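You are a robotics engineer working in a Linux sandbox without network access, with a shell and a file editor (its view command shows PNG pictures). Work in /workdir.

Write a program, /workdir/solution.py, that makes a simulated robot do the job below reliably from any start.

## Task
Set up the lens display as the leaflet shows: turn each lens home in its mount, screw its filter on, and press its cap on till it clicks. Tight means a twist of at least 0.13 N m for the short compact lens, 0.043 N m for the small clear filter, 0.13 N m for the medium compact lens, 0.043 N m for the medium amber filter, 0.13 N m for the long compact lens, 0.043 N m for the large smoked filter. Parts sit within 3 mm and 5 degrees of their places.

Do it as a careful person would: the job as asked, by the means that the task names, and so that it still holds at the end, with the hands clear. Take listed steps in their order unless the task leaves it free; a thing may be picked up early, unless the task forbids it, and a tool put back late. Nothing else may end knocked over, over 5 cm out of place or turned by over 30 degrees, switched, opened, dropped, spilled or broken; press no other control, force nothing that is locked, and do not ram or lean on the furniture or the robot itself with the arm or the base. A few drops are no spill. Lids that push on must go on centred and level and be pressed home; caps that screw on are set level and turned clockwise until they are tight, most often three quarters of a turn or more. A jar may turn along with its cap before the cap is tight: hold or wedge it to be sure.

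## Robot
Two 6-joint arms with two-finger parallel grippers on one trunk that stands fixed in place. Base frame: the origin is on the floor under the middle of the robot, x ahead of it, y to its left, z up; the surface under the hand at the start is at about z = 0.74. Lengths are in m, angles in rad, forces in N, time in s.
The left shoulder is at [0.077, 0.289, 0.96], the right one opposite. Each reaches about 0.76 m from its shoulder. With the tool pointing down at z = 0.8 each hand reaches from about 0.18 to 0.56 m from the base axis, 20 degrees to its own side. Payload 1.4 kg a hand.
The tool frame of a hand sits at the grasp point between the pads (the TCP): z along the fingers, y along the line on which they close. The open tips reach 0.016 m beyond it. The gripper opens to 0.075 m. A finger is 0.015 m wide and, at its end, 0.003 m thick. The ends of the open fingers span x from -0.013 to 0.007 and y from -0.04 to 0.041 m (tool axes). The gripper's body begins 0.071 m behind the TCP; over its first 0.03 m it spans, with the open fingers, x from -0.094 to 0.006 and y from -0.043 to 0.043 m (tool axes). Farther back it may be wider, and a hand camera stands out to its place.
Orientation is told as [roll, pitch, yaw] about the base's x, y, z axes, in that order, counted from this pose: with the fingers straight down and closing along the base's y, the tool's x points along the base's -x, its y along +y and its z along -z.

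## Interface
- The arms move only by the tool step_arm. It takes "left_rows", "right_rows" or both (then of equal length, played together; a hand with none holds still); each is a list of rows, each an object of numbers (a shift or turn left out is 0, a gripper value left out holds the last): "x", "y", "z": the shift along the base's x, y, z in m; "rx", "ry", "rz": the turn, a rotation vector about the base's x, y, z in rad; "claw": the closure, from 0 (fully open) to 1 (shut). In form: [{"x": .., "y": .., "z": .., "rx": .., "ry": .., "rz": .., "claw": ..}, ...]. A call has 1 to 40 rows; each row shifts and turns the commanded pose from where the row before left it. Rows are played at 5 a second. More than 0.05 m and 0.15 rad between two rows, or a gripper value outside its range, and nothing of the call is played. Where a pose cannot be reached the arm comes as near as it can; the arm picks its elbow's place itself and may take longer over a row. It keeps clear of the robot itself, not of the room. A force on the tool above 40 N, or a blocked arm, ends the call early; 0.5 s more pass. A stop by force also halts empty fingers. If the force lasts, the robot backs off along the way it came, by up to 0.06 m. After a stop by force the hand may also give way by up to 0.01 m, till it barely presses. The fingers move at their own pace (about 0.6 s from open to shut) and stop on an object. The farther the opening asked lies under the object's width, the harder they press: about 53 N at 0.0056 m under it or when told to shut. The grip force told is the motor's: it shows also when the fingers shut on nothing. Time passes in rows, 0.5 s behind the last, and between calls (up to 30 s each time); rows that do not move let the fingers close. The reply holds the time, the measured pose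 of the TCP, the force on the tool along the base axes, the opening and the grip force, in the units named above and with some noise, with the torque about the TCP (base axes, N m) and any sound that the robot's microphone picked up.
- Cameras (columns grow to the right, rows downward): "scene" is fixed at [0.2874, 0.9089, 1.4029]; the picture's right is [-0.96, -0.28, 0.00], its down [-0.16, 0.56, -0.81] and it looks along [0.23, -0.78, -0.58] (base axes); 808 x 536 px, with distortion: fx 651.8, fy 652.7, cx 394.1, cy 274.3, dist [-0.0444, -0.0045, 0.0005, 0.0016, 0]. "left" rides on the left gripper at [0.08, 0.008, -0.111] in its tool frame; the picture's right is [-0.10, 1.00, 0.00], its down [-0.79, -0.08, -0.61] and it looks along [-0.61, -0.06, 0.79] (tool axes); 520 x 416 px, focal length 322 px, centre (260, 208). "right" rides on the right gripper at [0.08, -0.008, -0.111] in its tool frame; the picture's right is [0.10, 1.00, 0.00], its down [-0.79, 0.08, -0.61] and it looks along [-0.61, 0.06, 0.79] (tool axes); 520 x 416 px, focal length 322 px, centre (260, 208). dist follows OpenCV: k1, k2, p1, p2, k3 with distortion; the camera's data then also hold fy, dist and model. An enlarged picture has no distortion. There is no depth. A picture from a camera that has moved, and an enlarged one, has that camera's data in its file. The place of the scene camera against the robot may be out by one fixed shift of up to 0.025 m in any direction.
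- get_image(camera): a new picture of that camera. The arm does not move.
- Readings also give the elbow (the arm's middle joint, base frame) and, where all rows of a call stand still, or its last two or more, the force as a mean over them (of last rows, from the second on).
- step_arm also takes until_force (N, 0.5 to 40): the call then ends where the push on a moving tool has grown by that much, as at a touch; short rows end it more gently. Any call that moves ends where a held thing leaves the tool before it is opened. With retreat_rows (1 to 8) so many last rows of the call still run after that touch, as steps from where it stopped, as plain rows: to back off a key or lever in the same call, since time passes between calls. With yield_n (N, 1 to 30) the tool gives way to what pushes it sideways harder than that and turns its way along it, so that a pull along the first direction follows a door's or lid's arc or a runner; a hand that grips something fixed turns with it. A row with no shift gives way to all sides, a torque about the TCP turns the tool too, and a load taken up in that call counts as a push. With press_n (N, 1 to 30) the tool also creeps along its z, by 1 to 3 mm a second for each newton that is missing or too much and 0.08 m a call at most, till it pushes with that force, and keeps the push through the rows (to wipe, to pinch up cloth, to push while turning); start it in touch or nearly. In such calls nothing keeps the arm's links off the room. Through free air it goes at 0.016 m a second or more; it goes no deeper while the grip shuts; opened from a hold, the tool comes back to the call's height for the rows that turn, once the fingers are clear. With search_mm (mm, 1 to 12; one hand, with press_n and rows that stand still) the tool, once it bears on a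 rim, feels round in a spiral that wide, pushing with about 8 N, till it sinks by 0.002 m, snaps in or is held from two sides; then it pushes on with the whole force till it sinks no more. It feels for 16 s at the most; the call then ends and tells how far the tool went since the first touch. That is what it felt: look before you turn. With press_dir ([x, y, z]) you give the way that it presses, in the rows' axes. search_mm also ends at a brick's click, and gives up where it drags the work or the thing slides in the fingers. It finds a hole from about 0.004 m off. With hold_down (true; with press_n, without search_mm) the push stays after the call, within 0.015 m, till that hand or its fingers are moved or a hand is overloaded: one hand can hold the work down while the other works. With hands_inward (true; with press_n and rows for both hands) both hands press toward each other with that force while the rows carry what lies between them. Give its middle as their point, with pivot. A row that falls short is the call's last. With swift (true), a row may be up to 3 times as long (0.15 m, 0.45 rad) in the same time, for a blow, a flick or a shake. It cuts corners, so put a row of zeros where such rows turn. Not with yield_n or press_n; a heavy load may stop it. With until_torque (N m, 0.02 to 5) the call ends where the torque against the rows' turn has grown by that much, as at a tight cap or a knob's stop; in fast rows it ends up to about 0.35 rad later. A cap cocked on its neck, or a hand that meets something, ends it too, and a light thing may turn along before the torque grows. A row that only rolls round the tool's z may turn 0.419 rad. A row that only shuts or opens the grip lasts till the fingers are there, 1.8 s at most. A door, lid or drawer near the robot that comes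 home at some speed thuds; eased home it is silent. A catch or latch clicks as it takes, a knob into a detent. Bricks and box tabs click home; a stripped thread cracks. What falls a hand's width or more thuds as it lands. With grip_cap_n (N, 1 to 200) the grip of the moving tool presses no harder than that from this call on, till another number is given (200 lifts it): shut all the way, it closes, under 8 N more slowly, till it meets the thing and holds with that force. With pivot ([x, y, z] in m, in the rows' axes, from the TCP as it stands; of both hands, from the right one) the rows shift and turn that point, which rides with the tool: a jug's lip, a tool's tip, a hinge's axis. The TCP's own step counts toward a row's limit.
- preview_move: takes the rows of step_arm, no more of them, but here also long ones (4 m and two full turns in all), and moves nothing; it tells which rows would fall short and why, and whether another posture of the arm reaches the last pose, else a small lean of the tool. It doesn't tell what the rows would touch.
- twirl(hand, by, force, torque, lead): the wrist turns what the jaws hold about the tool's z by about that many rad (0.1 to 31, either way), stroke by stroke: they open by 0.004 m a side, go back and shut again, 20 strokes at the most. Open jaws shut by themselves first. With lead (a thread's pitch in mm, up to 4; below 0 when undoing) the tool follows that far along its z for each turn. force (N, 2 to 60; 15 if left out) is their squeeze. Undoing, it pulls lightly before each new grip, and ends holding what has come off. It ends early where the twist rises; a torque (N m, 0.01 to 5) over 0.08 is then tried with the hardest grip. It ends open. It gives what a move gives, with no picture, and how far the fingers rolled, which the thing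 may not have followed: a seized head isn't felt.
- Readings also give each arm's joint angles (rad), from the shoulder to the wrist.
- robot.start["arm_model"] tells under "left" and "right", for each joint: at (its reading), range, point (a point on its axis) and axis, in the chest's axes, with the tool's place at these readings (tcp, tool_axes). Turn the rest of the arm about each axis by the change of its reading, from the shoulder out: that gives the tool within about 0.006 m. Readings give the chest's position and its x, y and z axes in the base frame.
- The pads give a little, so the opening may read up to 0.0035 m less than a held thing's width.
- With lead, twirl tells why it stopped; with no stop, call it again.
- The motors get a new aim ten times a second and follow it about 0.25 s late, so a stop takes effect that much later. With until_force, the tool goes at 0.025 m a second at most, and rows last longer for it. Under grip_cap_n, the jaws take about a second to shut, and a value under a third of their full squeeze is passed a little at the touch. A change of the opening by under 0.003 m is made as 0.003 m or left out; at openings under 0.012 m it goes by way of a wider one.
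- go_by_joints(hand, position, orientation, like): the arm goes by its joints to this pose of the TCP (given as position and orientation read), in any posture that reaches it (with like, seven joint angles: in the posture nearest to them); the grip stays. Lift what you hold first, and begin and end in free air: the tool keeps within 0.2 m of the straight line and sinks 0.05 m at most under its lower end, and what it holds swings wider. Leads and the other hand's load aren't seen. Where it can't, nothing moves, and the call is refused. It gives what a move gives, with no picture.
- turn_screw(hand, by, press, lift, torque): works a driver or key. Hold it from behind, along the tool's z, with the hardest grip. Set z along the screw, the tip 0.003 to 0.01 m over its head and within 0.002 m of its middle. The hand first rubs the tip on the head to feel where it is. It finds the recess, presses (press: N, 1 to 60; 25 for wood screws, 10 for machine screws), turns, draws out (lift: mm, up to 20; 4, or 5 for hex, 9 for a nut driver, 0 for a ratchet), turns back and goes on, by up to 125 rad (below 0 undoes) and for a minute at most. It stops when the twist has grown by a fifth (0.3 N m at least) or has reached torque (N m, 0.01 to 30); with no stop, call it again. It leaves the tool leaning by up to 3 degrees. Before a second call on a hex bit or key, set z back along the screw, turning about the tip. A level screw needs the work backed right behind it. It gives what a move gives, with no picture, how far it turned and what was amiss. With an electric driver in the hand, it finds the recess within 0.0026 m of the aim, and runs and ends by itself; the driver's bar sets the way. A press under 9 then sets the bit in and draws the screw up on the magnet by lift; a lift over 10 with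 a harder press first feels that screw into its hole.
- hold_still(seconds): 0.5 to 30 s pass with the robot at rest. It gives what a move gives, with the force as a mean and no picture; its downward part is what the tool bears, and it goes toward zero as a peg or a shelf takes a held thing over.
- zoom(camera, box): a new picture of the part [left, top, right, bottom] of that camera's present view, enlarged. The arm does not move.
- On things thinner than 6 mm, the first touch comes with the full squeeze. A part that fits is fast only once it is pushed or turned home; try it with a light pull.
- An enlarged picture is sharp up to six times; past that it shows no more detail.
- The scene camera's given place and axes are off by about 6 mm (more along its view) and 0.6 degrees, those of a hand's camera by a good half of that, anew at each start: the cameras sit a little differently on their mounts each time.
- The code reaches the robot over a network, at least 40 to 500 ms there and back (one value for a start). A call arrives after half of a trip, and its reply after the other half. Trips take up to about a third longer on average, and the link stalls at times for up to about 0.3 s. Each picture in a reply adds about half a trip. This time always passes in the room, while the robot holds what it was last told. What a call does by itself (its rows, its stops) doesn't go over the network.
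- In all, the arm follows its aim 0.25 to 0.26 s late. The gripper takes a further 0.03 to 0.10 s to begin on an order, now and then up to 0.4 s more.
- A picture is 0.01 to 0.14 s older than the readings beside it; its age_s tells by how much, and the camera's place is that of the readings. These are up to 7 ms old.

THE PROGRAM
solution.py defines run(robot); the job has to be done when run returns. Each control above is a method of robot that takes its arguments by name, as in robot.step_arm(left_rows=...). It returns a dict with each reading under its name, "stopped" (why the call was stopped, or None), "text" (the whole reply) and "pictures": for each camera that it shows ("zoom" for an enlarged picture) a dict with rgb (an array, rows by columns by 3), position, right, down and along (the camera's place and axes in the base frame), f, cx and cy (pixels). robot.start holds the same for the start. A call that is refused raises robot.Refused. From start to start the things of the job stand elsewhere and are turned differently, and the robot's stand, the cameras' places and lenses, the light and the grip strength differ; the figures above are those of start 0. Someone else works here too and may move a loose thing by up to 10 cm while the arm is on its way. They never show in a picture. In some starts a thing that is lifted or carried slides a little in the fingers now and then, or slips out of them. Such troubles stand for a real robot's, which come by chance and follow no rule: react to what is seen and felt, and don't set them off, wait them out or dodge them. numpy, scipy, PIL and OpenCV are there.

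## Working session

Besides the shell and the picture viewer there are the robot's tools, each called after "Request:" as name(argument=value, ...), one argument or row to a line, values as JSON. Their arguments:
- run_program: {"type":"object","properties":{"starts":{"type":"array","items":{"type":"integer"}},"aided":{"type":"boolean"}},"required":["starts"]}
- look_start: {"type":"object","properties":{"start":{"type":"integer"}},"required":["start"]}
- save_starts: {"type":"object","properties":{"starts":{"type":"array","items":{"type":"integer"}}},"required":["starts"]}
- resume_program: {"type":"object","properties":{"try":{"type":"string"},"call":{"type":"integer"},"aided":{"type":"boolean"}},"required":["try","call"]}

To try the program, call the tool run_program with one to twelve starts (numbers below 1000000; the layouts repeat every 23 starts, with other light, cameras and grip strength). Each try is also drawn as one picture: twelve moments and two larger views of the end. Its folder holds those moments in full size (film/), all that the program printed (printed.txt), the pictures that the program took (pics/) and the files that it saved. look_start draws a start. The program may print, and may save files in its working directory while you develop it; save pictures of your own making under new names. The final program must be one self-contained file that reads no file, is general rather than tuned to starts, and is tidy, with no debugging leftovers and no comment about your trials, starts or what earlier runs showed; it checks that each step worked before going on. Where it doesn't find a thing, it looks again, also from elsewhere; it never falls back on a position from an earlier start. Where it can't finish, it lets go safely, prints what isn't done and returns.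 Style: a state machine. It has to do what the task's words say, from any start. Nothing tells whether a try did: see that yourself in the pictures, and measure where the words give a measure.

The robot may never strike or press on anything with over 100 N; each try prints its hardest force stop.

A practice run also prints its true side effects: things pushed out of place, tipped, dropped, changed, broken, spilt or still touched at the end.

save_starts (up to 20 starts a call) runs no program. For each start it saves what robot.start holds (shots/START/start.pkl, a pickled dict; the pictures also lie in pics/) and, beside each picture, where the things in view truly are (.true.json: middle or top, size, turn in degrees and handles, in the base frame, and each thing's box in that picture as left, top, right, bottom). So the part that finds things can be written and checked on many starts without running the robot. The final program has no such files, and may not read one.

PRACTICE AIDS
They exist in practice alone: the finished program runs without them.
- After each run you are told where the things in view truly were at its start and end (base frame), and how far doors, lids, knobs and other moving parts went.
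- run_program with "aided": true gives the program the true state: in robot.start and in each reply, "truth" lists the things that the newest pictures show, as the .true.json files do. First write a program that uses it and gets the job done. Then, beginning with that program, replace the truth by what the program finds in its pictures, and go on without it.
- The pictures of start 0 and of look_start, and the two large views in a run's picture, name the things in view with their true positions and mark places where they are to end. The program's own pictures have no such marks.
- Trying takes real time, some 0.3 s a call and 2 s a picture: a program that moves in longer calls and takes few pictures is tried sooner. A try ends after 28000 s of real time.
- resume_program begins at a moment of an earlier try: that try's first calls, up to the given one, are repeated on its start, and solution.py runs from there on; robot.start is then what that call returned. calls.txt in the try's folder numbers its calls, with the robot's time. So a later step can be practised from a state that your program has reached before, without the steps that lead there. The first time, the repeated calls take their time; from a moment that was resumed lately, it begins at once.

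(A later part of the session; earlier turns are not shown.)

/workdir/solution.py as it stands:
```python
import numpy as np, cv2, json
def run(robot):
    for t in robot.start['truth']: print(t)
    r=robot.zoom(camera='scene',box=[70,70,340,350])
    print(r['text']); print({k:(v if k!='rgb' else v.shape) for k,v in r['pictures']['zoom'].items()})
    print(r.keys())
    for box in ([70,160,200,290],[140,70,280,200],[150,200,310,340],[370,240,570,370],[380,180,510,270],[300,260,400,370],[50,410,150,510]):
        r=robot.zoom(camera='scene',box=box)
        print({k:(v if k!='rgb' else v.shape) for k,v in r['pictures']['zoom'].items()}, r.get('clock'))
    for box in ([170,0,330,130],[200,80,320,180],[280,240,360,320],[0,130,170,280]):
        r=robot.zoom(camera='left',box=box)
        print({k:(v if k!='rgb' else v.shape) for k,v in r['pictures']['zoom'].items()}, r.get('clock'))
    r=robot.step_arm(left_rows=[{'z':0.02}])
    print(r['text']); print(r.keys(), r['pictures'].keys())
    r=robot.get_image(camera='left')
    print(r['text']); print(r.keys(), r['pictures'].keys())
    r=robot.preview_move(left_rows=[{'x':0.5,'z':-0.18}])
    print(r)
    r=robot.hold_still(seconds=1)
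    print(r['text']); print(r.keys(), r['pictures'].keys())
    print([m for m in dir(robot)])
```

View /workdir/v/a.png

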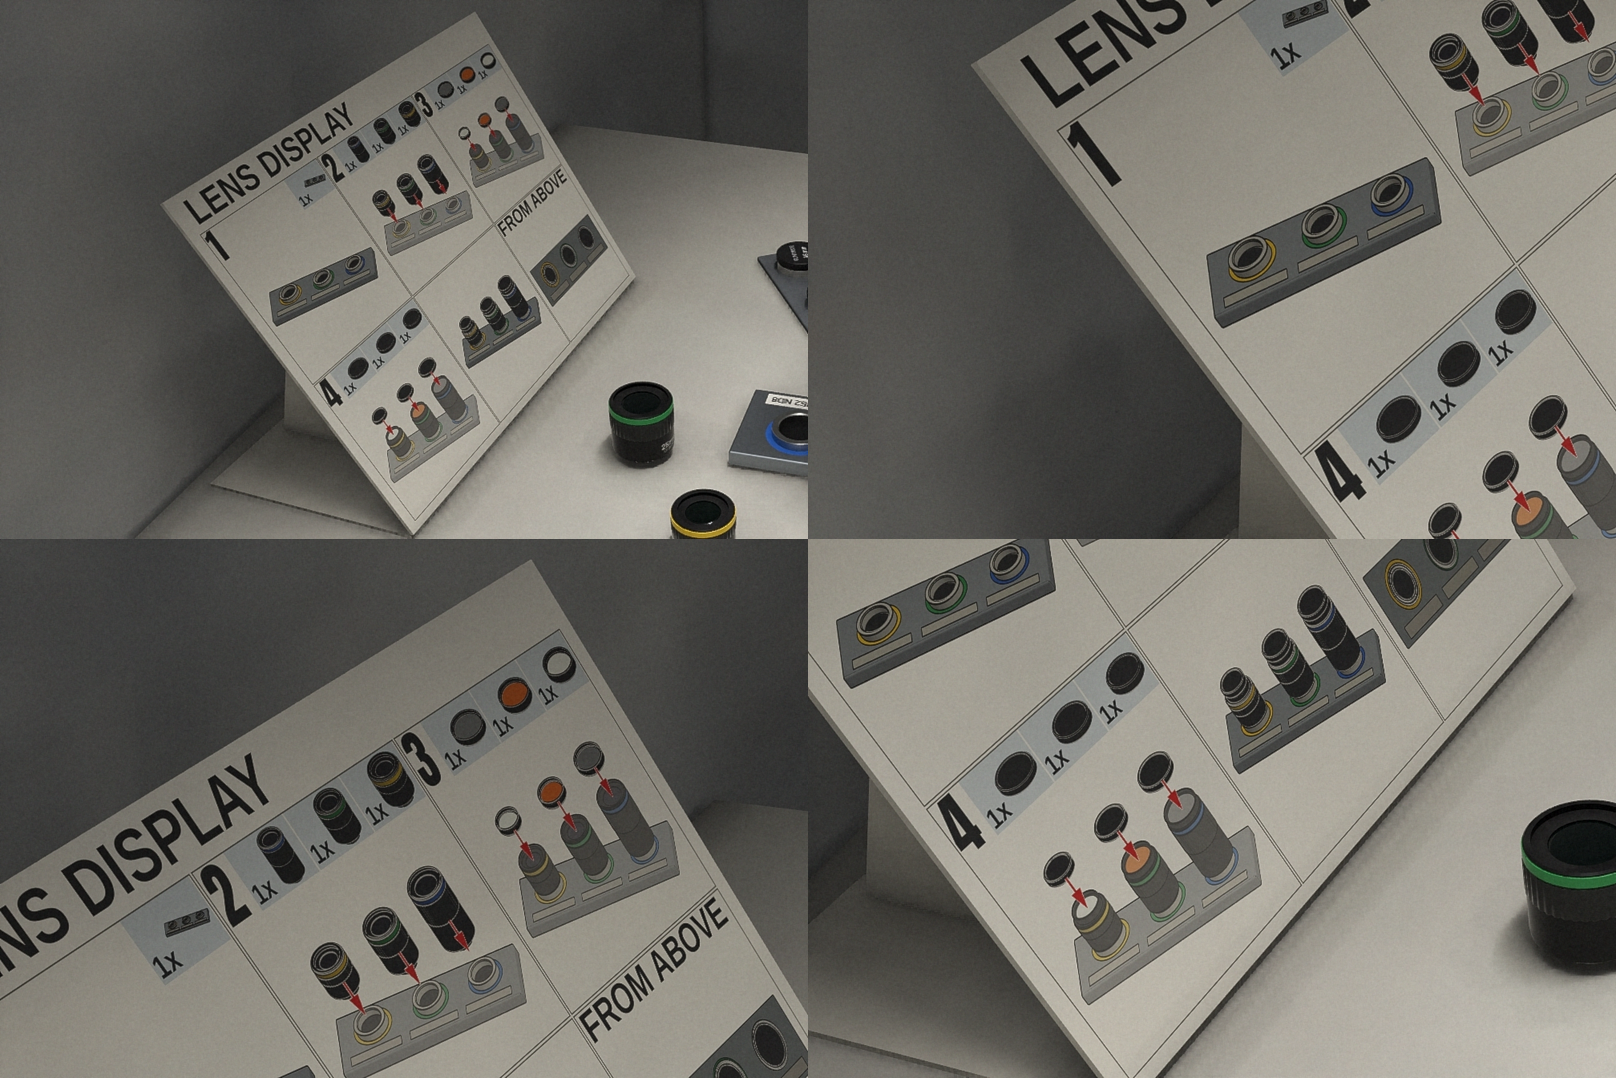

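View /workdir/v/b.png

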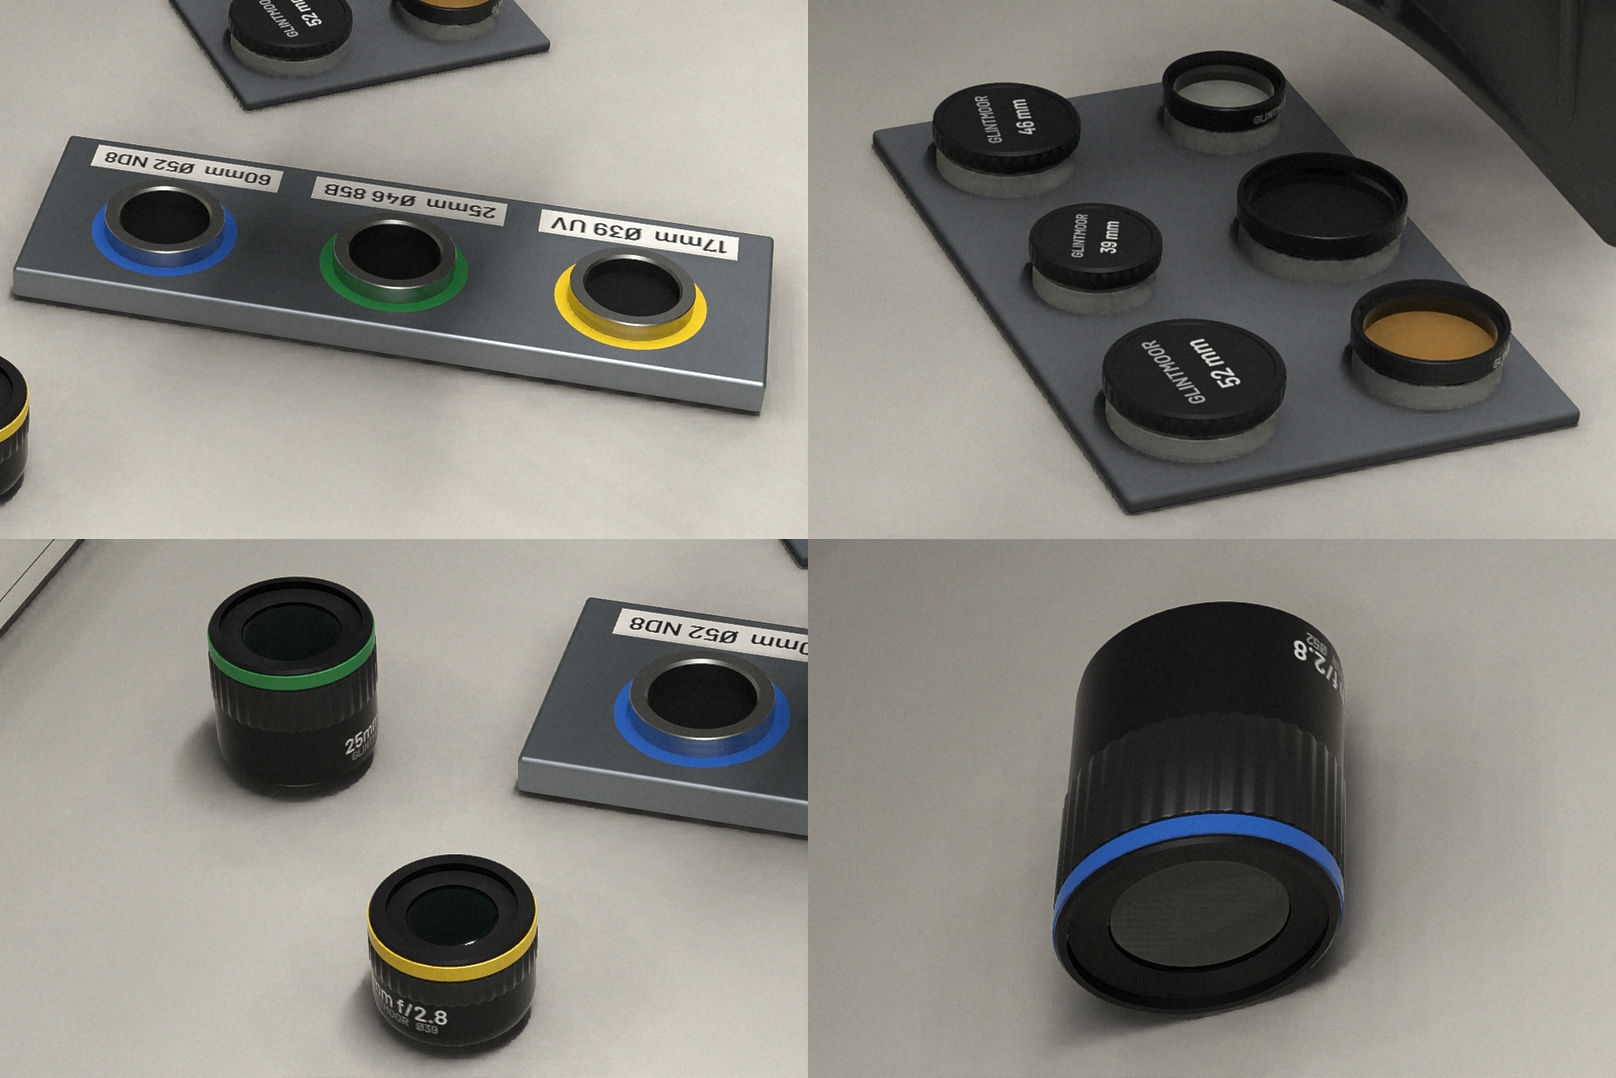

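View /workdir/v/c.png

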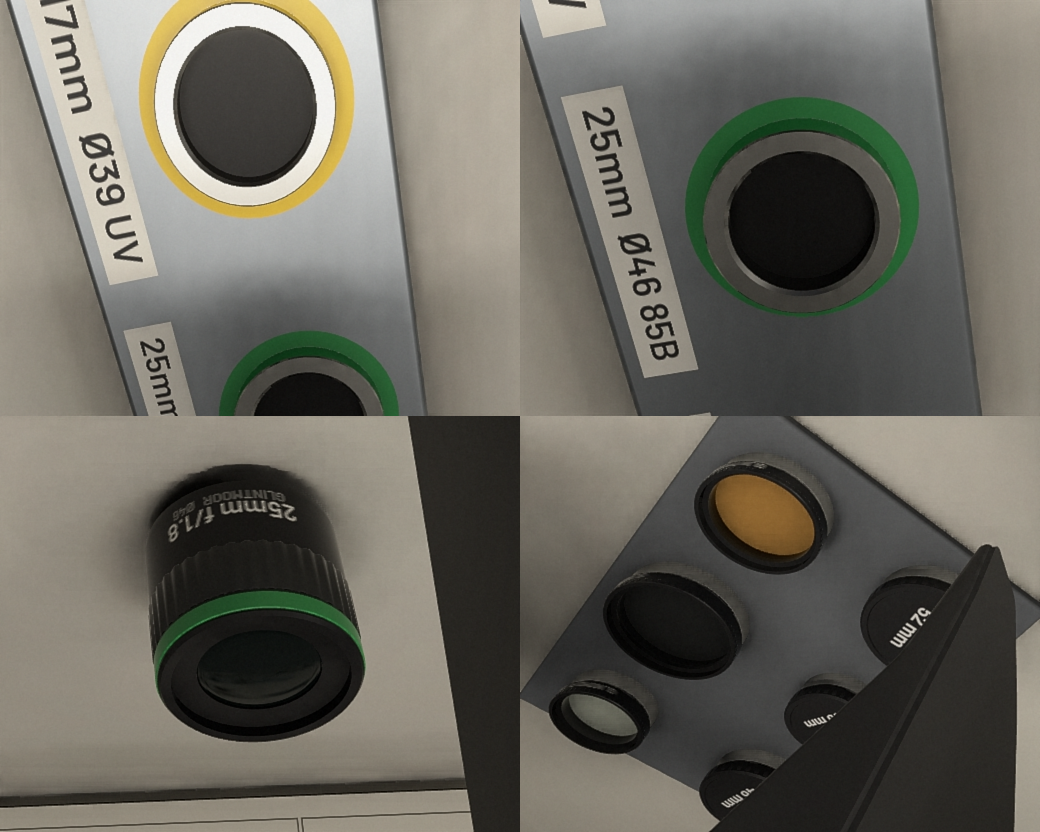

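```bash
cd /workdir; python3 - <<'E'
import pickle,numpy as np,json
np.set_printoptions(precision=4,suppress=True,linewidth=200)
for s in list(range(0,40,3)):
    d=pickle.load(open(f'shots/{s}/start.pkl','rb'))
    m=d['arm_model']['left']; P=np.array(m['point']); A=np.array(m['axis']); R=np.array(m['tool_axes']); t=np.array(m['tcp'])
    p=d['pictures']
    print(s,d['chest position'],P[0],np.array(d['arm_model']['right']['point'][0]),'L',np.linalg.norm(P[3]-P[1]).round(4),np.linalg.norm(P[4]-P[3]).round(4),'p5,6,7 tool',R@(P[4]-t),R@(P[5]-t),R@(P[6]-t))
    print('    ',d['left_position'],d['left_orientation'],d['right_position'],[ (c,p[c]['rgb'].shape[:2],p[c]['f'],'dist' in p[c]) for c in p], p['scene']['position'])
E
```

```text
0 [0.0, -0.0001, 0.9598] [ 0.06    0.3    -0.0409] [ 0.06   -0.3    -0.0409] L 0.264 0.2523 p5,6,7 tool [-0.0437 -0.0004 -0.2403] [-0.0767 -0.022  -0.1664] [-0.044  0.    -0.131]
     [0.3203, 0.0914, 0.9617] [-0.01, -0.004, -0.003] [0.3254, -0.2226, 0.9606] [('scene', (536, 808), 651.8, True), ('right', (416, 520), 322.5, False), ('left', (416, 520), 322.5, False)] [0.2874 0.9089 1.4029]
3 [-0.0002, 0.0, 0.9601] [ 0.06    0.3    -0.0409] [ 0.06   -0.3    -0.0409] L 0.264 0.2523 p5,6,7 tool [-0.0437 -0.0006 -0.2402] [-0.0766 -0.0224 -0.1663] [-0.0441  0.0001 -0.1309]
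     [0.3219, 0.0859, 0.9615] [-0.012, -0.002, -0.004] [0.2773, -0.1859, 1.0103] [('scene', (536, 808), 577.1, True), ('right', (416, 520), 322.5, False), ('left', (416, 520), 322.5, False)] [0.2811 0.6194 1.4877]
6 [0.0001, 0.0001, 0.9602] [ 0.06    0.3    -0.0409] [ 0.06   -0.3    -0.0409] L 0.264 0.2522 p5,6,7 tool [-0.0436  0.0007 -0.2403] [-0.0775  0.0209 -0.1663] [-0.044  0.    -0.131]
     [0.2666, 0.4582, 0.9585] [0.007, 0.007, 0.002] [0.2574, -0.4678, 0.9585] [('scene', (536, 808), 603.0, True), ('right', (416, 520), 322.5, False), ('left', (416, 520), 322.5, False)] [ 0.1738 -0.4648  1.7005]
9 [-0.0, -0.0001, 0.9599] [ 0.06    0.3    -0.0409] [ 0.06   -0.3    -0.0409] L 0.2641 0.2522 p5,6,7 tool [-0.0435  0.0009 -0.2402] [-0.0788  0.0186 -0.1663] [-0.044   0.     -0.1309]
     [0.2789, 0.4444, 0.9829] [0.012, 0.005, 0.005] [0.331, -0.2137, 0.9607] [('scene', (536, 808), 701.8, True), ('right', (416, 520), 322.5, False), ('left', (416, 520), 322.5, False)] [-0.1222 -0.8788  2.0935]
12 [0.0, 0.0001, 0.9601] [ 0.06    0.3    -0.0409] [ 0.06   -0.3    -0.0409] L 0.2641 0.2522 p5,6,7 tool [-0.0442  0.0005 -0.2404] [-0.0785 -0.0192 -0.1663] [-0.0441 -0.     -0.1311]
     [0.3055, 0.1395, 0.9607] [0.004, -0.011, 0.0] [0.2501, -0.4778, 1.0054] [('scene', (536, 808), 701.8, True), ('right', (416, 520), 322.5, False), ('left', (416, 520), 322.5, False)] [-0.2594  0.7212  2.24  ]
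15 [0.0001, 0.0001, 0.96] [ 0.06    0.3    -0.0409] [ 0.06   -0.3    -0.0409] L 0.264 0.2522 p5,6,7 tool [-0.0435  0.0007 -0.2403] [-0.0776  0.0207 -0.1663] [-0.044  0.    -0.131]
     [0.2692, 0.4601, 0.981] [0.014, 0.0, 0.007] [0.2575, -0.4673, 0.9592] [('scene', (536, 808), 685.0, True), ('right', (416, 520), 322.5, False), ('left', (416, 520), 322.5, False)] [ 0.1897 -0.591   1.6036]
18 [-0.0001, -0.0001, 0.9598] [ 0.06    0.3    -0.0409] [ 0.06   -0.3    -0.0409] L 0.2639 0.2522 p5,6,7 tool [-0.0437  0.0007 -0.2403] [-0.0805  0.0148 -0.1662] [-0.044  -0.0001 -0.131 ]
     [0.2936, 0.418, 1.0024] [0.012, -0.002, 0.01] [0.2757, -0.5729, 0.9606] [('scene', (536, 808), 701.8, True), ('right', (416, 520), 322.5, False), ('left', (416, 520), 322.5, False)] [ 0.1161 -0.3299  2.1575]
21 [-0.0, -0.0002, 0.9599] [ 0.06    0.3    -0.0409] [ 0.06   -0.3    -0.0409] L 0.264 0.2522 p5,6,7 tool [-0.0439 -0.0001 -0.2403] [-0.0828 -0.0075 -0.1664] [-0.044   0.0001 -0.131 ]
     [0.3483, 0.2357, 0.9598] [-0.002, -0.007, 0.0] [0.3086, -0.1259, 0.9905] [('scene', (536, 808), 621.3, True), ('right', (416, 520), 322.5, False), ('left', (416, 520), 322.5, False)] [-0.004   0.7168  1.443 ]
24 [-0.0, 0.0001, 0.9599] [ 0.06    0.3    -0.0409] [ 0.06   -0.3    -0.0409] L 0.264 0.2522 p5,6,7 tool [-0.0444  0.0005 -0.2403] [-0.0771 -0.0218 -0.1663] [-0.044 -0.    -0.131]
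     [0.3195, 0.1012, 0.96] [0.009, -0.003, -0.002] [0.2837, -0.568, 0.9611] [('scene', (536, 808), 657.0, True), ('right', (416, 520), 322.5, False), ('left', (416, 520), 322.5, False)] [0.0091 0.6996 1.4368]
27 [0.0001, -0.0001, 0.96] [ 0.06    0.3    -0.0409] [ 0.06   -0.3    -0.0409] L 0.264 0.2523 p5,6,7 tool [-0.0441  0.0001 -0.2403] [-0.0721 -0.0277 -0.1663] [-0.044 -0.    -0.131]
     [0.271, 0.0481, 0.9615] [-0.011, -0.014, -0.003] [0.3192, -0.2316, 1.0169] [('scene', (536, 808), 462.3, True), ('right', (416, 520), 322.5, False), ('left', (416, 520), 322.5, False)] [ 0.089  -0.3961  1.6807]
30 [0.0001, -0.0, 0.9602] [ 0.06    0.3    -0.0409] [ 0.06   -0.3    -0.0409] L 0.264 0.2523 p5,6,7 tool [-0.0437  0.0007 -0.2403] [-0.0785  0.0192 -0.1663] [-0.044   0.0001 -0.131 ]
     [0.2774, 0.4494, 0.9609] [0.012, -0.002, 0.01] [0.2519, -0.4815, 0.9589] [('scene', (536, 808), 682.6, True), ('right', (416, 520), 322.5, False), ('left', (416, 520), 322.5, False)] [0.2792 0.7099 1.4772]
33 [-0.0, -0.0003, 0.9602] [ 0.06    0.3    -0.0409] [ 0.06   -0.3    -0.0409] L 0.264 0.2523 p5,6,7 tool [-0.0437  0.0006 -0.2403] [-0.0772  0.0213 -0.1663] [-0.044  -0.0001 -0.131 ]
     [0.2637, 0.4629, 0.9588] [0.01, 0.002, 0.005] [0.3517, -0.1777, 0.9604] [('scene', (536, 808), 701.8, True), ('right', (416, 520), 322.5, False), ('left', (416, 520), 322.5, False)] [-0.0317 -0.6149  1.706 ]
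36 [0.0001, -0.0003, 0.96] [ 0.06    0.3    -0.0409] [ 0.06   -0.3    -0.0409] L 0.264 0.2522 p5,6,7 tool [-0.0439  0.0003 -0.2403] [-0.0791  0.0182 -0.1663] [-0.0441  0.     -0.131 ]
     [0.2783, 0.4388, 0.9592] [0.002, 0.009, 0.005] [0.2449, -0.487, 0.9578] [('scene', (536, 808), 635.4, True), ('right', (416, 520), 322.5, False), ('left', (416, 520), 322.5, False)] [ 0.1657 -0.5212  1.6767]
39 [-0.0, -0.0001, 0.96] [ 0.06    0.3    -0.0409] [ 0.06   -0.3    -0.0409] L 0.264 0.2522 p5,6,7 tool [-0.0444  0.0006 -0.2402] [-0.0741 -0.0256 -0.1662] [-0.044   0.     -0.1309]
     [0.2581, 0.097, 1.0145] [0.003, -0.011, 0.002] [0.3282, -0.2189, 0.9605] [('scene', (536, 808), 603.0, True), ('right', (416, 520), 322.5, False), ('left', (416, 520), 322.5, False)] [ 0.3476 -0.5339  1.5558]
```

```bash
mkdir -p /workdir/dev; cd /workdir/dev; cat > kin.py <<'E'
import math
import numpy as np
import cv2
from scipy.spatial.transform import Rotation

UP = np.array([0.0, 0.0, 1.0])
DOWN_AXES = np.diag([-1.0, 1.0, -1.0])
SIDE = {"left": -1.0, "right": 1.0}
LOW = np.array([-2.583, -1.535, 0.035, -1.535, 0.035, -2.059])
HIGH = np.array([3.019, 2.059, 3.054, 1.535, 3.106, 2.059])


def rot(v):
    return cv2.Rodrigues(np.asarray(v, float))[0]


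def rotvec(R):
    return Rotation.from_matrix(R).as_rotvec()


def Rx(a):
    c, s = math.cos(a), math.sin(a)
    return np.array([[1, 0, 0], [0, c, -s], [0, s, c]])


def Ry(a):
    c, s = math.cos(a), math.sin(a)
    return np.array([[c, 0, s], [0, 1, 0], [-s, 0, c]])


def Rz(a):
    c, s = math.cos(a), math.sin(a)
    return np.array([[c, -s, 0], [s, c, 0], [0, 0, 1]])


def axes_from_rpy(o):
    return Rz(o[2]) @ Ry(o[1]) @ Rx(o[0]) @ DOWN_AXES


def fk(hand, q):
    s = SIDE[hand]
    H = Rz(s * q[0])
    a, b, c = q[1], q[1] + q[2] - 0.2402, q[1] + q[2] + q[3]
    r = 0.02 + 0.264 * math.sin(a) + 0.25224 * math.sin(b) + 0.0739 * math.sin(c)
    z = 0.96 + 0.264 * math.cos(a) + 0.25224 * math.cos(b) + 0.0739 * math.cos(c)
    R = H @ Ry(c - math.pi) @ Rx(-s * (q[4] - math.pi / 2)) @ DOWN_AXES @ Rz(s * q[5])
    return np.array([0.06, -0.3 * s, 0]) + H @ [r, 0, z] + R @ [0.044, 0, 0.1664], R


def ik(hand, p, R):
    s = SIDE[hand]
    w = p - R @ [0.044, 0, 0.1664] - [0.06, -0.3 * s, 0.96]
    h = math.atan2(w[1], w[0])
    L = Rz(-h) @ R
    z = L[:, 2]
    t5 = math.asin(max(-1, min(1, z[1])))
    c = math.atan2(z[0], z[2]) % (2 * math.pi)
    M = (Ry(c - math.pi) @ Rx(t5) @ DOWN_AXES).T @ L
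    r = math.hypot(w[0], w[1]) - 0.02 - 0.0739 * math.sin(c)
    v = w[2] - 0.0739 * math.cos(c)
    d = math.hypot(r, v)
    k = (d * d - 0.264 ** 2 - 0.25224 ** 2) / (2 * 0.264 * 0.25224)
    if abs(k) > 1:
        return None
    e = math.acos(k)
    a = math.atan2(r, v) - math.atan2(0.25224 * math.sin(e), 0.264 + 0.25224 * math.cos(e))
    return np.array([s * h, a, e + 0.2402, c - a - e - 0.2402, math.pi / 2 - s * t5, s * math.atan2(M[1, 0], M[0, 0])])
E
cat > explib.py <<'E'
import pickle, time
np.set_printoptions(precision=4,suppress=True,linewidth=200)
LOG=[]
def keep(tag,r,**kw):
    d={k:v for k,v in r.items() if k not in('text',)}
    d.update(kw); d['tag']=tag; LOG.append(d); return r
def dump(): pickle.dump(LOG,open('log.pkl','wb'))
def pose(r,h): return np.array(r[h+'_position']),axes_from_rpy(r[h+'_orientation'])
def joints(r,h): return np.delete(np.array(r[h+'_joint angles']),2)
def rows_to(p0,R0,p1,R1,step=0.04,ang=0.13,n=None):
    d=p1-p0; w=rotvec(R1@R0.T)
    n=n or max(1,int(math.ceil(max(np.linalg.norm(d)/step,np.linalg.norm(w)/ang))))
    return [dict(x=d[0]/n,y=d[1]/n,z=d[2]/n,rx=w[0]/n,ry=w[1]/n,rz=w[2]/n) for _ in range(n)]
def down(yaw): return Rz(yaw)@DOWN_AXES
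E
cat > e1.py <<'E'
def run(robot):
    h='left'; r=robot.start
    p,R=pose(r,h); cp,cR=p.copy(),R.copy()
    def show(tag,r):
        p,R=pose(r,h); q=joints(r,h); qc=ik(h,cp,cR)
        print(tag,'t',r['clock'],'err mm',((p-cp)*1000).round(1),'deg',np.degrees(rotvec(R@cR.T)).round(2),'dq',np.degrees(q-qc).round(2),'F',r[h+'_ft_force'],'T',r[h+'_wrist_torque'],'fk',((fk(h,q)[0]-p)*1000).round(1),r['stopped'])
    def go(p1,R1,tag='',**kw):
        nonlocal cp,cR
        rows=rows_to(cp,cR,np.array(p1,float),R1)
        r=robot.step_arm(**{h+'_rows':rows},**kw); cp,cR=np.array(p1,float),R1
        show(tag,r); return r
    for i in range(3): go(cp+[0,0,0.02],cR,'up')
    for i in range(2): go(cp,cR,'zero')
    go([0.38,0.12,0.87],down(-0.5),'go')
    show('hold',robot.hold_still(seconds=1))
    show('hold',robot.hold_still(seconds=3))
    for ax in range(3):
        for sg in (1,-1):
            for i in range(6):
                d=np.zeros(3); d[ax]=sg*0.001*(1 if i<4 else 3); go(cp+d,cR,f'ax{ax}{sg:+d}')
    for ax in (0,1):
        for sg in (1,-1):
            for i in range(3):
                d=np.zeros(3); d[ax]=sg*0.015; go(cp,rot(d)@cR,f'rot{ax}{sg:+d}')
E
cat > /workdir/b.sh <<'E'
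#!/bin/bash
cd /workdir/dev; cat "$@" > ../solution.py
E
chmod +x /workdir/b.sh; /workdir/b.sh kin.py explib.py e1.py; python3 -c "
from kin import *
import pickle
for s in range(4):
  d=pickle.load(open(f'../shots/{s}/start.pkl','rb'))
  for h in ('left','right'):
    q=np.delete(d['arm_model'][h]['at'],2); p,R=fk(h,q)
    print((p-d[h+'_position']).round(4),rotvec(R@axes_from_rpy(d[h+'_orientation']).T).round(4),(ik(h,p,R)-q).round(5))
"
```

```text
[ 0.0001 -0.0001 -0.0001] [-0.0004  0.0011 -0.001 ] [ 0. -0. -0.  0.  0. -0.]
[-0.0001  0.0002  0.    ] [-0.0002  0.0003  0.0001] [ 0.  0.  0. -0.  0.  0.]
[-0.      0.0002  0.0002] [-0.0002  0.     -0.0002] [ 0.  0.  0. -0.  0.  0.]
[ 0.0001 -0.0002 -0.    ] [ 0.0001 -0.0014 -0.0006] [ 0. -0.  0. -0.  0. -0.]
[-0.0001 -0.0001 -0.0001] [0.001  0.0008 0.0009] [ 0. -0. -0.  0.  0.  0.]
[-0.0001 -0.0001 -0.    ] [-0.0013 -0.0002 -0.0002] [-0. -0.  0.  0.  0. -0.]
[ 0.      0.0001 -0.    ] [-0.0004  0.0006 -0.0002] [ 0.  0. -0.  0.  0.  0.]
[-0.     -0.0001 -0.    ] [-0.0001 -0.0001 -0.0003] [ 0. -0.  0. -0.  0.  0.]
```

Request:
run_program(
  starts=[0],
)

```text
start 0: the program ran to its end; ended at 57 s after 56 calls; force stops 0; side effects: none; picture: runs/004_start0/film.png
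truly, at the start (base frame, m): lens display rail middle [0.382, 0.076, 0.752], turned 2.0 degrees; short compact lens middle [0.513, 0.229, 0.76], turned 151.0 degrees; small clear filter middle [0.485, -0.248, 0.759], turned -85.0 degrees; small pinch cap middle [0.503, -0.138, 0.759], turned -80.0 degrees; medium compact lens middle [0.601, 0.127, 0.767], turned -83.0 degrees; medium amber filter middle [0.393, -0.117, 0.759], turned -65.0 degrees; medium pinch cap middle [0.549, -0.203, 0.759], turned -66.0 degrees; long compact lens middle [0.75, 0.514, 0.769], turned -56.0 degrees; large smoked filter middle [0.439, -0.182, 0.759], turned -45.0 degrees; large pinch cap middle [0.457, -0.072, 0.759], turned -52.0 degrees; filter board middle [0.471, -0.16, 0.747], turned -55.0 degrees; lens holder middle [0.535, 0.42, 0.747], turned -122.0 degrees
truly, at the end (base frame, m): lens display rail middle [0.382, 0.076, 0.752], turned 2.0 degrees; short compact lens middle [0.513, 0.229, 0.76], turned 151.0 degrees; small clear filter middle [0.485, -0.248, 0.759], turned -85.0 degrees; small pinch cap middle [0.503, -0.138, 0.759], turned -80.0 degrees; medium compact lens middle [0.601, 0.127, 0.767], turned -83.0 degrees; medium amber filter middle [0.393, -0.117, 0.759], turned -65.0 degrees; medium pinch cap middle [0.549, -0.203, 0.759], turned -66.0 degrees; long compact lens middle [0.75, 0.514, 0.769], turned -56.0 degrees; large smoked filter middle [0.439, -0.182, 0.759], turned -45.0 degrees; large pinch cap middle [0.457, -0.072, 0.759], turned -52.0 degrees; filter board middle [0.471, -0.16, 0.747], turned -55.0 degrees; lens holder middle [0.535, 0.42, 0.747], turned -122.0 degrees; leaflet middle [0.816, 0.066, 0.873], turned -94.0 degrees
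 [-1.   1.9 -5.3] deg [-0.11  0.39 -0.06] dq [-0.29  0.28  0.89 -0.74 -0.27 -0.35] F [-0.1, 0.3, -0.4] T [-0.02, 0.01, -0.03] fk [-0.1  0.3 -0. ] None
ax2-1 t 45.0 err mm [ 0.1  1.  -2.8] deg [-0.25  0.14 -0.06] dq [-0.18  0.1   0.47 -0.55 -0.27 -0.35] F [0.8, 0.6, -0.5] T [0.02, 0.01, -0.03] fk [-0.1 -0.3  0.1] None
ax2-1 t 45.9 err mm [ 0.2  1.  -2. ] deg [-0.31  0.04 -0.06] dq [-0.29 -0.08  0.51 -0.58 -0.27 -0.35] F [0.6, -0.4, 0.0] T [0.03, 0.0, -0.02] fk [0.3 0.3 0.3] None
rot0+1 t 46.9 err mm [-0.7  1.2 -1.6] deg [-0.6   0.12 -0.06] dq [-0.31 -0.38  0.93 -0.78 -0.56 -0.42] F [0.1, -0.1, -0.2] T [0.0, 0.01, -0.02] fk [ 0.  -0.1  0.1] None
rot0+1 t 47.8 err mm [-1.3  0.8 -1.9] deg [-0.85 -0.08 -0.23] dq [-0.26 -0.68  1.52 -1.38 -0.68 -0.44] F [0.2, 0.8, 0.2] T [-0.01, -0.01, -0.01] fk [ 0.2 -0.1 -0.3] None
rot0+1 t 48.7 err mm [-0.4  0.2 -1.9] deg [-0.49 -0.36 -0.36] dq [-0.1  -0.54  1.2  -1.3  -0.21 -0.47] F [-0.9, 0.6, 0.0] T [-0.05, -0.03, -0.04] fk [ 0.5  0.2 -0. ] None
rot0-1 t 49.7 err mm [-0.2  0.5 -1.9] deg [ 0.12 -0.22 -0.13] dq [ 0.02 -0.11  0.6  -0.69  0.18 -0.16] F [-1.2, 1.0, -0.5] T [0.0, -0.02, -0.02] fk [ 0.3  0.  -0. ] None
rot0-1 t 50.6 err mm [ 0.  -0.8 -3.5] deg [ 0.08 -0.19  0.05] dq [ 0.1   0.19  0.41 -0.66  0.18  0.15] F [0.2, -0.2, 1.2] T [0.0, -0.01, 0.02] fk [0.1 0.5 0.4] None
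rot0-1 t 51.6 err mm [-0.2 -1.1 -3.8] deg [0.34 0.14 0.06] dq [ 0.23  0.61 -0.18 -0.18  0.18  0.28] F [0.8, -0.7, -0.2] T [0.0, -0.02, 0.0] fk [ 0.3 -0.2  0.6] None
rot1+1 t 52.5 err mm [-0.4 -0.7 -3.9] deg [ 0.09 -0.45  0.17] dq [ 0.17 -0.01  0.87 -1.24  0.32  0.45] F [0.1, -0.4, 0.9] T [0.01, 0.0, 0.02] fk [ 0.6  0.  -0. ] None
rot1+1 t 53.5 err mm [-0.8 -0.9 -1.6] deg [ 0.04 -0.57  0.23] dq [ 0.27 -0.46  0.94 -0.98  0.33  0.51] F [-1.1, 0.1, -0.4] T [0.01, -0.03, 0.03] fk [ 0.1 -0.1  0.4] None
rot1+1 t 54.4 err mm [-0.8 -0.1 -1.5] deg [-0.34 -0.69 -0.15] dq [ 0.09 -0.81  1.48 -1.48  0.05  0.  ] F [-1.0, 0.0, -0.6] T [0.0, 0.0, 0.03] fk [ 0.2 -0.1  0.1] None
rot1-1 t 55.4 err mm [ 0. -1. -2.] deg [-0.38 -0.14 -0.1 ] dq [ 0.05 -0.06  0.54 -0.7  -0.25 -0.17] F [0.5, 0.8, 0.7] T [-0.01, -0.03, 0.01] fk [-0.3  0.2 -0. ] None
rot1-1 t 56.3 err mm [-0.9 -0.7 -4.4] deg [-0.28  0.66 -0.22] dq [-0.01  0.62  0.06 -0.32 -0.6  -0.35] F [1.3, -0.3, 0.4] T [-0.04, 0.0, 0.02] fk [ 0.2 -0.6  0.2] None
rot1-1 t 57.2 err mm [-1.9  0.4 -8.1] deg [-0.06  1.08 -0.34] dq [-0.06  0.95  0.51 -0.58 -0.62 -0.46] F [1.6, -0.5, 0.5] T [0.01, 0.04, -0.02] fk [-0.3 -0.4  0.1] None
```

```bash
cd /workdir; head -44 runs/004_start0/printed.txt | cut -c1-150
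```

```text
up t 0.9 err mm [-1.   0.4 -3. ] deg [ 0.06  0.23 -0.11] dq [ 0.03 -0.04  0.78 -0.44 -0.04 -0.14] F [-0.4, 0.6, 0.3] T [0.01, -0.02, 0.02] fk [-0.2  0
up t 1.8 err mm [-0.8  0.4 -1.5] deg [-0.12 -0.11 -0.12] dq [ 0.03 -0.43  0.96 -0.62 -0.04 -0.14] F [-1.1, 0.8, -1.2] T [0.0, -0.03, -0.02] fk [-0.3  
up t 2.8 err mm [-0.8  0.9 -3.6] deg [-0.46 -0.46 -0.12] dq [-0.09 -1.18  2.43 -1.81 -0.04 -0.14] F [-1.4, 0.3, -1.1] T [-0.01, 0.0, 0.0] fk [-0.2  0.
zero t 3.7 err mm [-0.8  0.8 -3.6] deg [-0.4  -0.57 -0.12] dq [-0.09 -1.18  2.43 -1.92 -0.04 -0.14] F [-1.2, -0.1, -0.3] T [-0.03, -0.01, -0.02] fk [ 
zero t 4.7 err mm [-0.7  0.8 -3.6] deg [-0.4  -0.57 -0.12] dq [-0.09 -1.18  2.43 -1.92 -0.04 -0.14] F [-1.0, 0.5, -0.3] T [-0.01, -0.01, -0.04] fk [ 0
go t 6.4 err mm [ 0.2 -2.7  2.3] deg [-0.64 -0.57  0.06] dq [ 0.23 -0.6   0.34 -0.58 -0.27  0.28] F [-0.9, -0.3, -0.3] T [0.03, 0.0, -0.01] fk [-0.1 -
hold t 8.2 err mm [ 0.6 -2.1  2. ] deg [-0.64 -0.57  0.06] dq [ 0.11 -0.6   0.34 -0.58 -0.27  0.17] F [-0.3, 0.6, 0.2] T [-0.02, -0.01, -0.01] fk [-0.
hold t 11.9 err mm [ 0.5 -1.9  1.8] deg [-0.64 -0.57  0.17] dq [ 0.11 -0.6   0.34 -0.58 -0.27  0.17] F [-0.7, 0.2, 0.2] T [0.0, 0.02, 0.01] fk [ 0.  -
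ax0+1 t 12.8 err mm [-0.6 -1.6  1.2] deg [-0.58 -0.47  0.11] dq [ 0.06 -0.67  0.65 -0.58 -0.27  0.24] F [-0.4, -0.5, 0.9] T [0.01, 0.01, 0.01] fk [-0.
ax0+1 t 13.8 err mm [-1.7 -1.3 -0.4] deg [-0.44 -0.21  0.06] dq [ 0.13 -0.58  0.96 -0.82 -0.27  0.19] F [-2.5, 0.5, -0.4] T [0.06, 0.01, 0.0] fk [ 0.1
ax0+1 t 14.7 err mm [-2.7 -1.3 -0.3] deg [-0.44 -0.22  0.17] dq [ 0.2  -0.77  1.28 -0.94 -0.27  0.37] F [-1.2, 0.7, 0.1] T [-0.01, -0.03, -0.02] fk [ 
ax0+1 t 15.7 err mm [-2.7 -0.7 -1.7] deg [-0.39 -0.11  0.11] dq [ 0.09 -0.62  1.3  -0.94 -0.27  0.21] F [0.1, -0.1, 0.2] T [-0.03, 0.03, 0.04] fk [0.1
ax0+1 t 16.6 err mm [-2.1 -1.3 -1.6] deg [-0.5  -0.32  0.11] dq [ 0.18 -0.75  1.46 -1.19 -0.27  0.35] F [-1.0, -0.1, 0.1] T [-0.02, -0.02, 0.02] fk [-
ax0+1 t 17.6 err mm [-1.  -1.5 -1.6] deg [-0.58 -0.47  0.17] dq [ 0.21 -0.6   1.33 -1.28 -0.22  0.32] F [-0.3, -0.1, 0.0] T [-0.03, -0.03, 0.01] fk [-
ax0-1 t 18.5 err mm [ 0.2 -1.6 -1.5] deg [-0.64 -0.57  0.11] dq [ 0.14 -0.4   1.01 -1.27 -0.22  0.25] F [0.2, 0.1, -0.6] T [-0.04, 0.02, 0.0] fk [-0.5
ax0-1 t 19.4 err mm [ 1.2 -1.8 -1.5] deg [-0.64 -0.57  0.11] dq [ 0.07 -0.21  0.69 -1.15 -0.22  0.19] F [0.2, -0.7, -0.3] T [0.02, 0.0, 0.04] fk [-0.5
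ax0-1 t 20.4 err mm [ 1.5 -1.4 -2. ] deg [-0.53 -0.37  0.17] dq [ 0.01 -0.12  0.42 -1.02 -0.22  0.12] F [0.7, 0.1, -0.3] T [-0.01, 0.01, 0.02] fk [ 0.
ax0-1 t 21.3 err mm [ 1.6 -1.5 -2.3] deg [-0.47 -0.27  0.17] dq [-0.06  0.07  0.33 -0.9  -0.22  0.06] F [-0.4, -0.4, 0.6] T [0.02, 0.0, 0.0] fk [-0.1 
ax0-1 t 22.2 err mm [-0.3  0.5 -6.1] deg [0.04 0.43 0.06] dq [-0.2   0.66  0.36 -0.65 -0.27 -0.14] F [1.2, -1.0, 0.0] T [0.0, -0.02, -0.02] fk [0.4 0.
ax0-1 t 23.2 err mm [-0.4  1.7 -7.6] deg [ 0.13  0.84 -0.06] dq [-0.29  1.01  0.34 -0.47 -0.27 -0.35] F [1.9, -1.8, 0.5] T [-0.01, 0.0, -0.02] fk [-0.
ax1+1 t 24.2 err mm [-0.7  1.4 -7.6] deg [ 0.13  0.84 -0.06] dq [-0.17  1.06  0.28 -0.51 -0.27 -0.23] F [0.5, -0.1, -0.6] T [-0.01, 0.0, 0.0] fk [-0. 
ax1+1 t 25.1 err mm [-1.5  0.5 -7.7] deg [ 0.13  0.84 -0.06] dq [-0.05  0.94  0.4  -0.56 -0.27 -0.1 ] F [1.3, -0.4, -0.2] T [0.0, 0.02, 0.01] fk [ 0.1
ax1+1 t 26.1 err mm [-1.6  0.4 -7.9] deg [0.18 0.81 0.12] dq [-0.1   0.93  0.4  -0.56 -0.27  0.02] F [1.0, -0.3, -0.2] T [0.01, 0.0, -0.02] fk [0.3 0.
ax1+1 t 27.0 err mm [-2.1  0.2 -7.9] deg [0.18 0.81 0.12] dq [ 0.03  0.86  0.57 -0.61 -0.27  0.14] F [1.0, -0.8, 0.8] T [-0.05, 0.01, 0.01] fk [-0.2 -
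ax1+1 t 28.0 err mm [-2.6 -1.  -7.8] deg [0.18 0.81 0.12] dq [ 0.17  0.95  0.47 -0.65 -0.22  0.34] F [0.7, -0.4, -0.1] T [-0.01, 0.0, 0.0] fk [ 0.4 -0
ax1+1 t 28.9 err mm [-2.  -0.8 -7.8] deg [0.18 0.81 0.12] dq [ 0.02  0.97  0.43 -0.63 -0.22  0.19] F [0.9, -1.7, -0.3] T [0.02, 0.01, 0.0] fk [0.4 0.6
ax1-1 t 29.9 err mm [-2.2 -0.1 -7.7] deg [0.18 0.81 0.12] dq [ 0.01  0.87  0.6  -0.7  -0.22  0.19] F [1.1, -0.7, 0.3] T [-0.01, 0.01, 0.01] fk [ 0.2  
ax1-1 t 30.8 err mm [-2.4  0.8 -7.8] deg [0.18 0.81 0.06] dq [-0.11  0.76  0.76 -0.64 -0.22  0.06] F [-0.1, -0.2, 0.1] T [-0.03, 0.03, 0.02] fk [0.  0
ax1-1 t 31.7 err mm [-2.8  1.1 -7.8] deg [ 0.18  0.81 -0.06] dq [-0.01  0.66  0.93 -0.82 -0.22 -0.06] F [1.0, -0.2, 0.3] T [0.01, 0.01, 0.0] fk [ 0.1 
ax1-1 t 32.7 err mm [-3.   1.6 -7.8] deg [ 0.13  0.84 -0.06] dq [-0.13  0.56  1.09 -0.88 -0.22 -0.19] F [0.0, -0.6, 0.0] T [-0.03, 0.02, -0.01] fk [0.
ax1-1 t 33.6 err mm [-3.   3.8 -7.3] deg [ 0.13  0.84 -0.06] dq [-0.33  0.24  1.43 -0.96 -0.27 -0.38] F [-0.7, 1.0, -0.3] T [0.02, -0.02, -0.03] fk [ 
ax1-1 t 34.6 err mm [-1.2  2.5 -5.2] deg [-0.14  0.34 -0.06] dq [-0.29  0.03  1.31 -1.1  -0.27 -0.46] F [-1.7, 0.2, -0.2] T [-0.01, 0.01, 0.01] fk [-0
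ax2+1 t 35.5 err mm [-1.2  2.3 -5.9] deg [-0.14  0.34 -0.06] dq [-0.29 -0.02  1.45 -1.29 -0.27 -0.35] F [-0.4, 0.0, 0.0] T [-0.02, 0.0, -0.03] fk [-0.
ax2+1 t 36.5 err mm [-1.1  2.2 -6.9] deg [-0.2   0.24 -0.06] dq [-0.29  0.04  1.59 -1.49 -0.27 -0.35] F [-0.5, 0.6, 0.1] T [-0.01, -0.02, 0.0] fk [-0.
ax2+1 t 37.4 err mm [-1.2  2.1 -6.9] deg [-0.14  0.34 -0.06] dq [-0.29  0.1   1.44 -1.46 -0.27 -0.35] F [-1.0, -0.3, -1.0] T [0.01, -0.02, -0.03] fk [
ax2+1 t 38.3 err mm [-1.3  2.2 -7.7] deg [-0.14  0.34 -0.06] dq [-0.29  0.16  1.58 -1.55 -0.27 -0.35] F [-0.2, 0.0, -0.3] T [0.0, -0.04, 0.02] fk [-0.
ax2+1 t 39.3 err mm [-2.3  2.5 -9.1] deg [-0.    0.59 -0.06] dq [-0.29  0.33  1.72 -1.57 -0.27 -0.35] F [-2.1, 0.4, -0.3] T [0.04, 0.02, -0.04] fk [ 0
ax2+1 t 40.2 err mm [-1.4  2.3 -9.1] deg [-0.    0.59 -0.06] dq [-0.29  0.5   1.47 -1.49 -0.27 -0.35] F [-0.5, 0.9, -0.7] T [-0.05, -0.02, -0.02] fk [
ax2-1 t 41.2 err mm [-1.1  2.1 -8.1] deg [-0.06  0.49 -0.06] dq [-0.29  0.45  1.32 -1.34 -0.27 -0.35] F [0.5, -0.5, -0.3] T [0.0, -0.03, -0.03] fk [-0
ax2-1 t 42.1 err mm [-1.2  2.1 -7.2] deg [-0.06  0.49 -0.06] dq [-0.29  0.39  1.18 -1.14 -0.27 -0.35] F [0.1, -0.1, 0.2] T [-0.02, 0.0, 0.0] fk [ 0.1 
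ax2-1 t 43.1 err mm [-1.1  2.  -6.2] deg [-0.06  0.49 -0.06] dq [-0.29  0.33  1.03 -0.94 -0.27 -0.35] F [0.1, 0.2, -0.8] T [0.0, 0.01, -0.01] fk [-0. 
ax2-1 t 44.0 err mm [-1.   1.9 -5.3] deg [-0.11  0.39 -0.06] dq [-0.29  0.28  0.89 -0.74 -0.27 -0.35] F [-0.1, 0.3, -0.4] T [-0.02, 0.01, -0.03] fk [-
ax2-1 t 45.0 err mm [ 0.1  1.  -2.8] deg [-0.25  0.14 -0.06] dq [-0.18  0.1   0.47 -0.55 -0.27 -0.35] F [0.8, 0.6, -0.5] T [0.02, 0.01, -0.03] fk [-0.
ax2-1 t 45.9 err mm [ 0.2  1.  -2. ] deg [-0.31  0.04 -0.06] dq [-0.29 -0.08  0.51 -0.58 -0.27 -0.35] F [0.6, -0.4, 0.0] T [0.03, 0.0, -0.02] fk [0.3 
```

```bash
cd /workdir/dev; cat >> explib.py <<'E'
CAMP={'left':np.array([0.08,0.008,-0.111]),'right':np.array([0.08,-0.008,-0.111])}
def proj(pic,P):
    d=np.asarray(P,float)-pic['position']; z=d@pic['along']
    return np.stack([pic['cx']+pic['f']*(d@pic['right'])/z,pic['cy']+pic['f']*(d@pic['down'])/z],-1)
class Arm:
    def __init__(s,robot,h):
        s.robot=robot; s.h=h; s.r=robot.start; s.cp,s.cR=pose(s.r,h)
    def show(s,tag,r=None):
        r=r or s.r; h=s.h
        p,R=pose(r,h); q=joints(r,h); qc=ik(h,s.cp,s.cR)
        print(tag,'t',r['clock'],'p',p,'err',((p-s.cp)*1000).round(1),np.degrees(rotvec(R@s.cR.T)).round(1),'F',r[h+'_ft_force'],'T',r[h+'_wrist_torque'],'gap',r[h+'_finger_gap'],r[h+'_grasp_force'],r['stopped'],extra(r))
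    def go(s,p1,R1=None,tag='go',step=0.04,claw=None,quiet=False,**kw):
        R1=s.cR if R1 is None else R1
        rows=rows_to(s.cp,s.cR,np.array(p1,float),R1,step)
        if claw is not None:
            for w in rows: w['claw']=claw
        s.r=s.robot.step_arm(**{s.h+'_rows':rows},**kw); s.cp,s.cR=np.array(p1,float),R1
        if not quiet: s.show(tag)
        return s.r
    def pic(s,tag=''):
        r=s.robot.get_image(camera=s.h); keep(tag,r,read={k:v for k,v in s.r.items() if k not in ('pictures','truth')},hand=s.h); return r['pictures'][s.h]
    def zoom(s,box,tag='',cam=None):
        r=s.robot.zoom(camera=cam or s.h,box=[float(b) for b in box]); keep(tag,r,read={k:v for k,v in s.r.items() if k not in ('pictures','truth')},hand=s.h); return r['pictures']['zoom']
STD=('clock','left_','right_','chest','left joints allow','right joints allow')
def extra(r):
    return [l for l in r['text'].split('\n') if not l.startswith(STD)]
E
cat > e2.py <<'E'
def run(robot):
    rng=np.random.default_rng(1)
    T={t['name']:t for t in robot.start['truth']}
    c=np.array(T['lens display rail']['centre'])
    L=Arm(robot,'left'); Rr=Arm(robot,'right')
    for A,B,park in ((L,Rr,[0.25,-0.45,0.96]),(Rr,L,[0.25,0.45,0.96])):
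        B.go(park,down(0)); n=0
        while n<30:
            yaw=rng.uniform(-2.2,2.2); R=rot([rng.normal()*0.2,rng.normal()*0.2,0])@down(yaw)
            al=np.array([-0.61,0,0.79]); dist=rng.uniform(0.26,0.36)
            look=R@(al+[0.2,0,0.15]); look/=np.linalg.norm(look)
            p=c+[rng.normal()*0.02,rng.normal()*0.02,0]-look*dist-R@CAMP[A.h]
            q=ik(A.h,p,R)
            if q is None or (q<LOW+0.1).any() or (q>HIGH-0.1).any() or q[2]<0.5 or p[2]<0.86 or p[0]<0.24: continue
            if abs(q[5]-joints(A.r,A.h)[5])>2.0: continue
            A.go(p,R,quiet=True); A.pic('cal'); n+=1
            A.show('cal')
        A.go([0.3,0.2 if A.h=='left' else -0.2,0.96],down(0))
    L.go([0.3,0.3,0.9],down(0))
    for cl in (0,0.25,0.35,0.5,1):
        L.go(L.cp,claw=cl); L.r=robot.hold_still(seconds=0.5); L.show('claw'); L.pic('fingers')
    dump()
E
/workdir/b.sh kin.py explib.py e2.py
```

```text
(no output)
```

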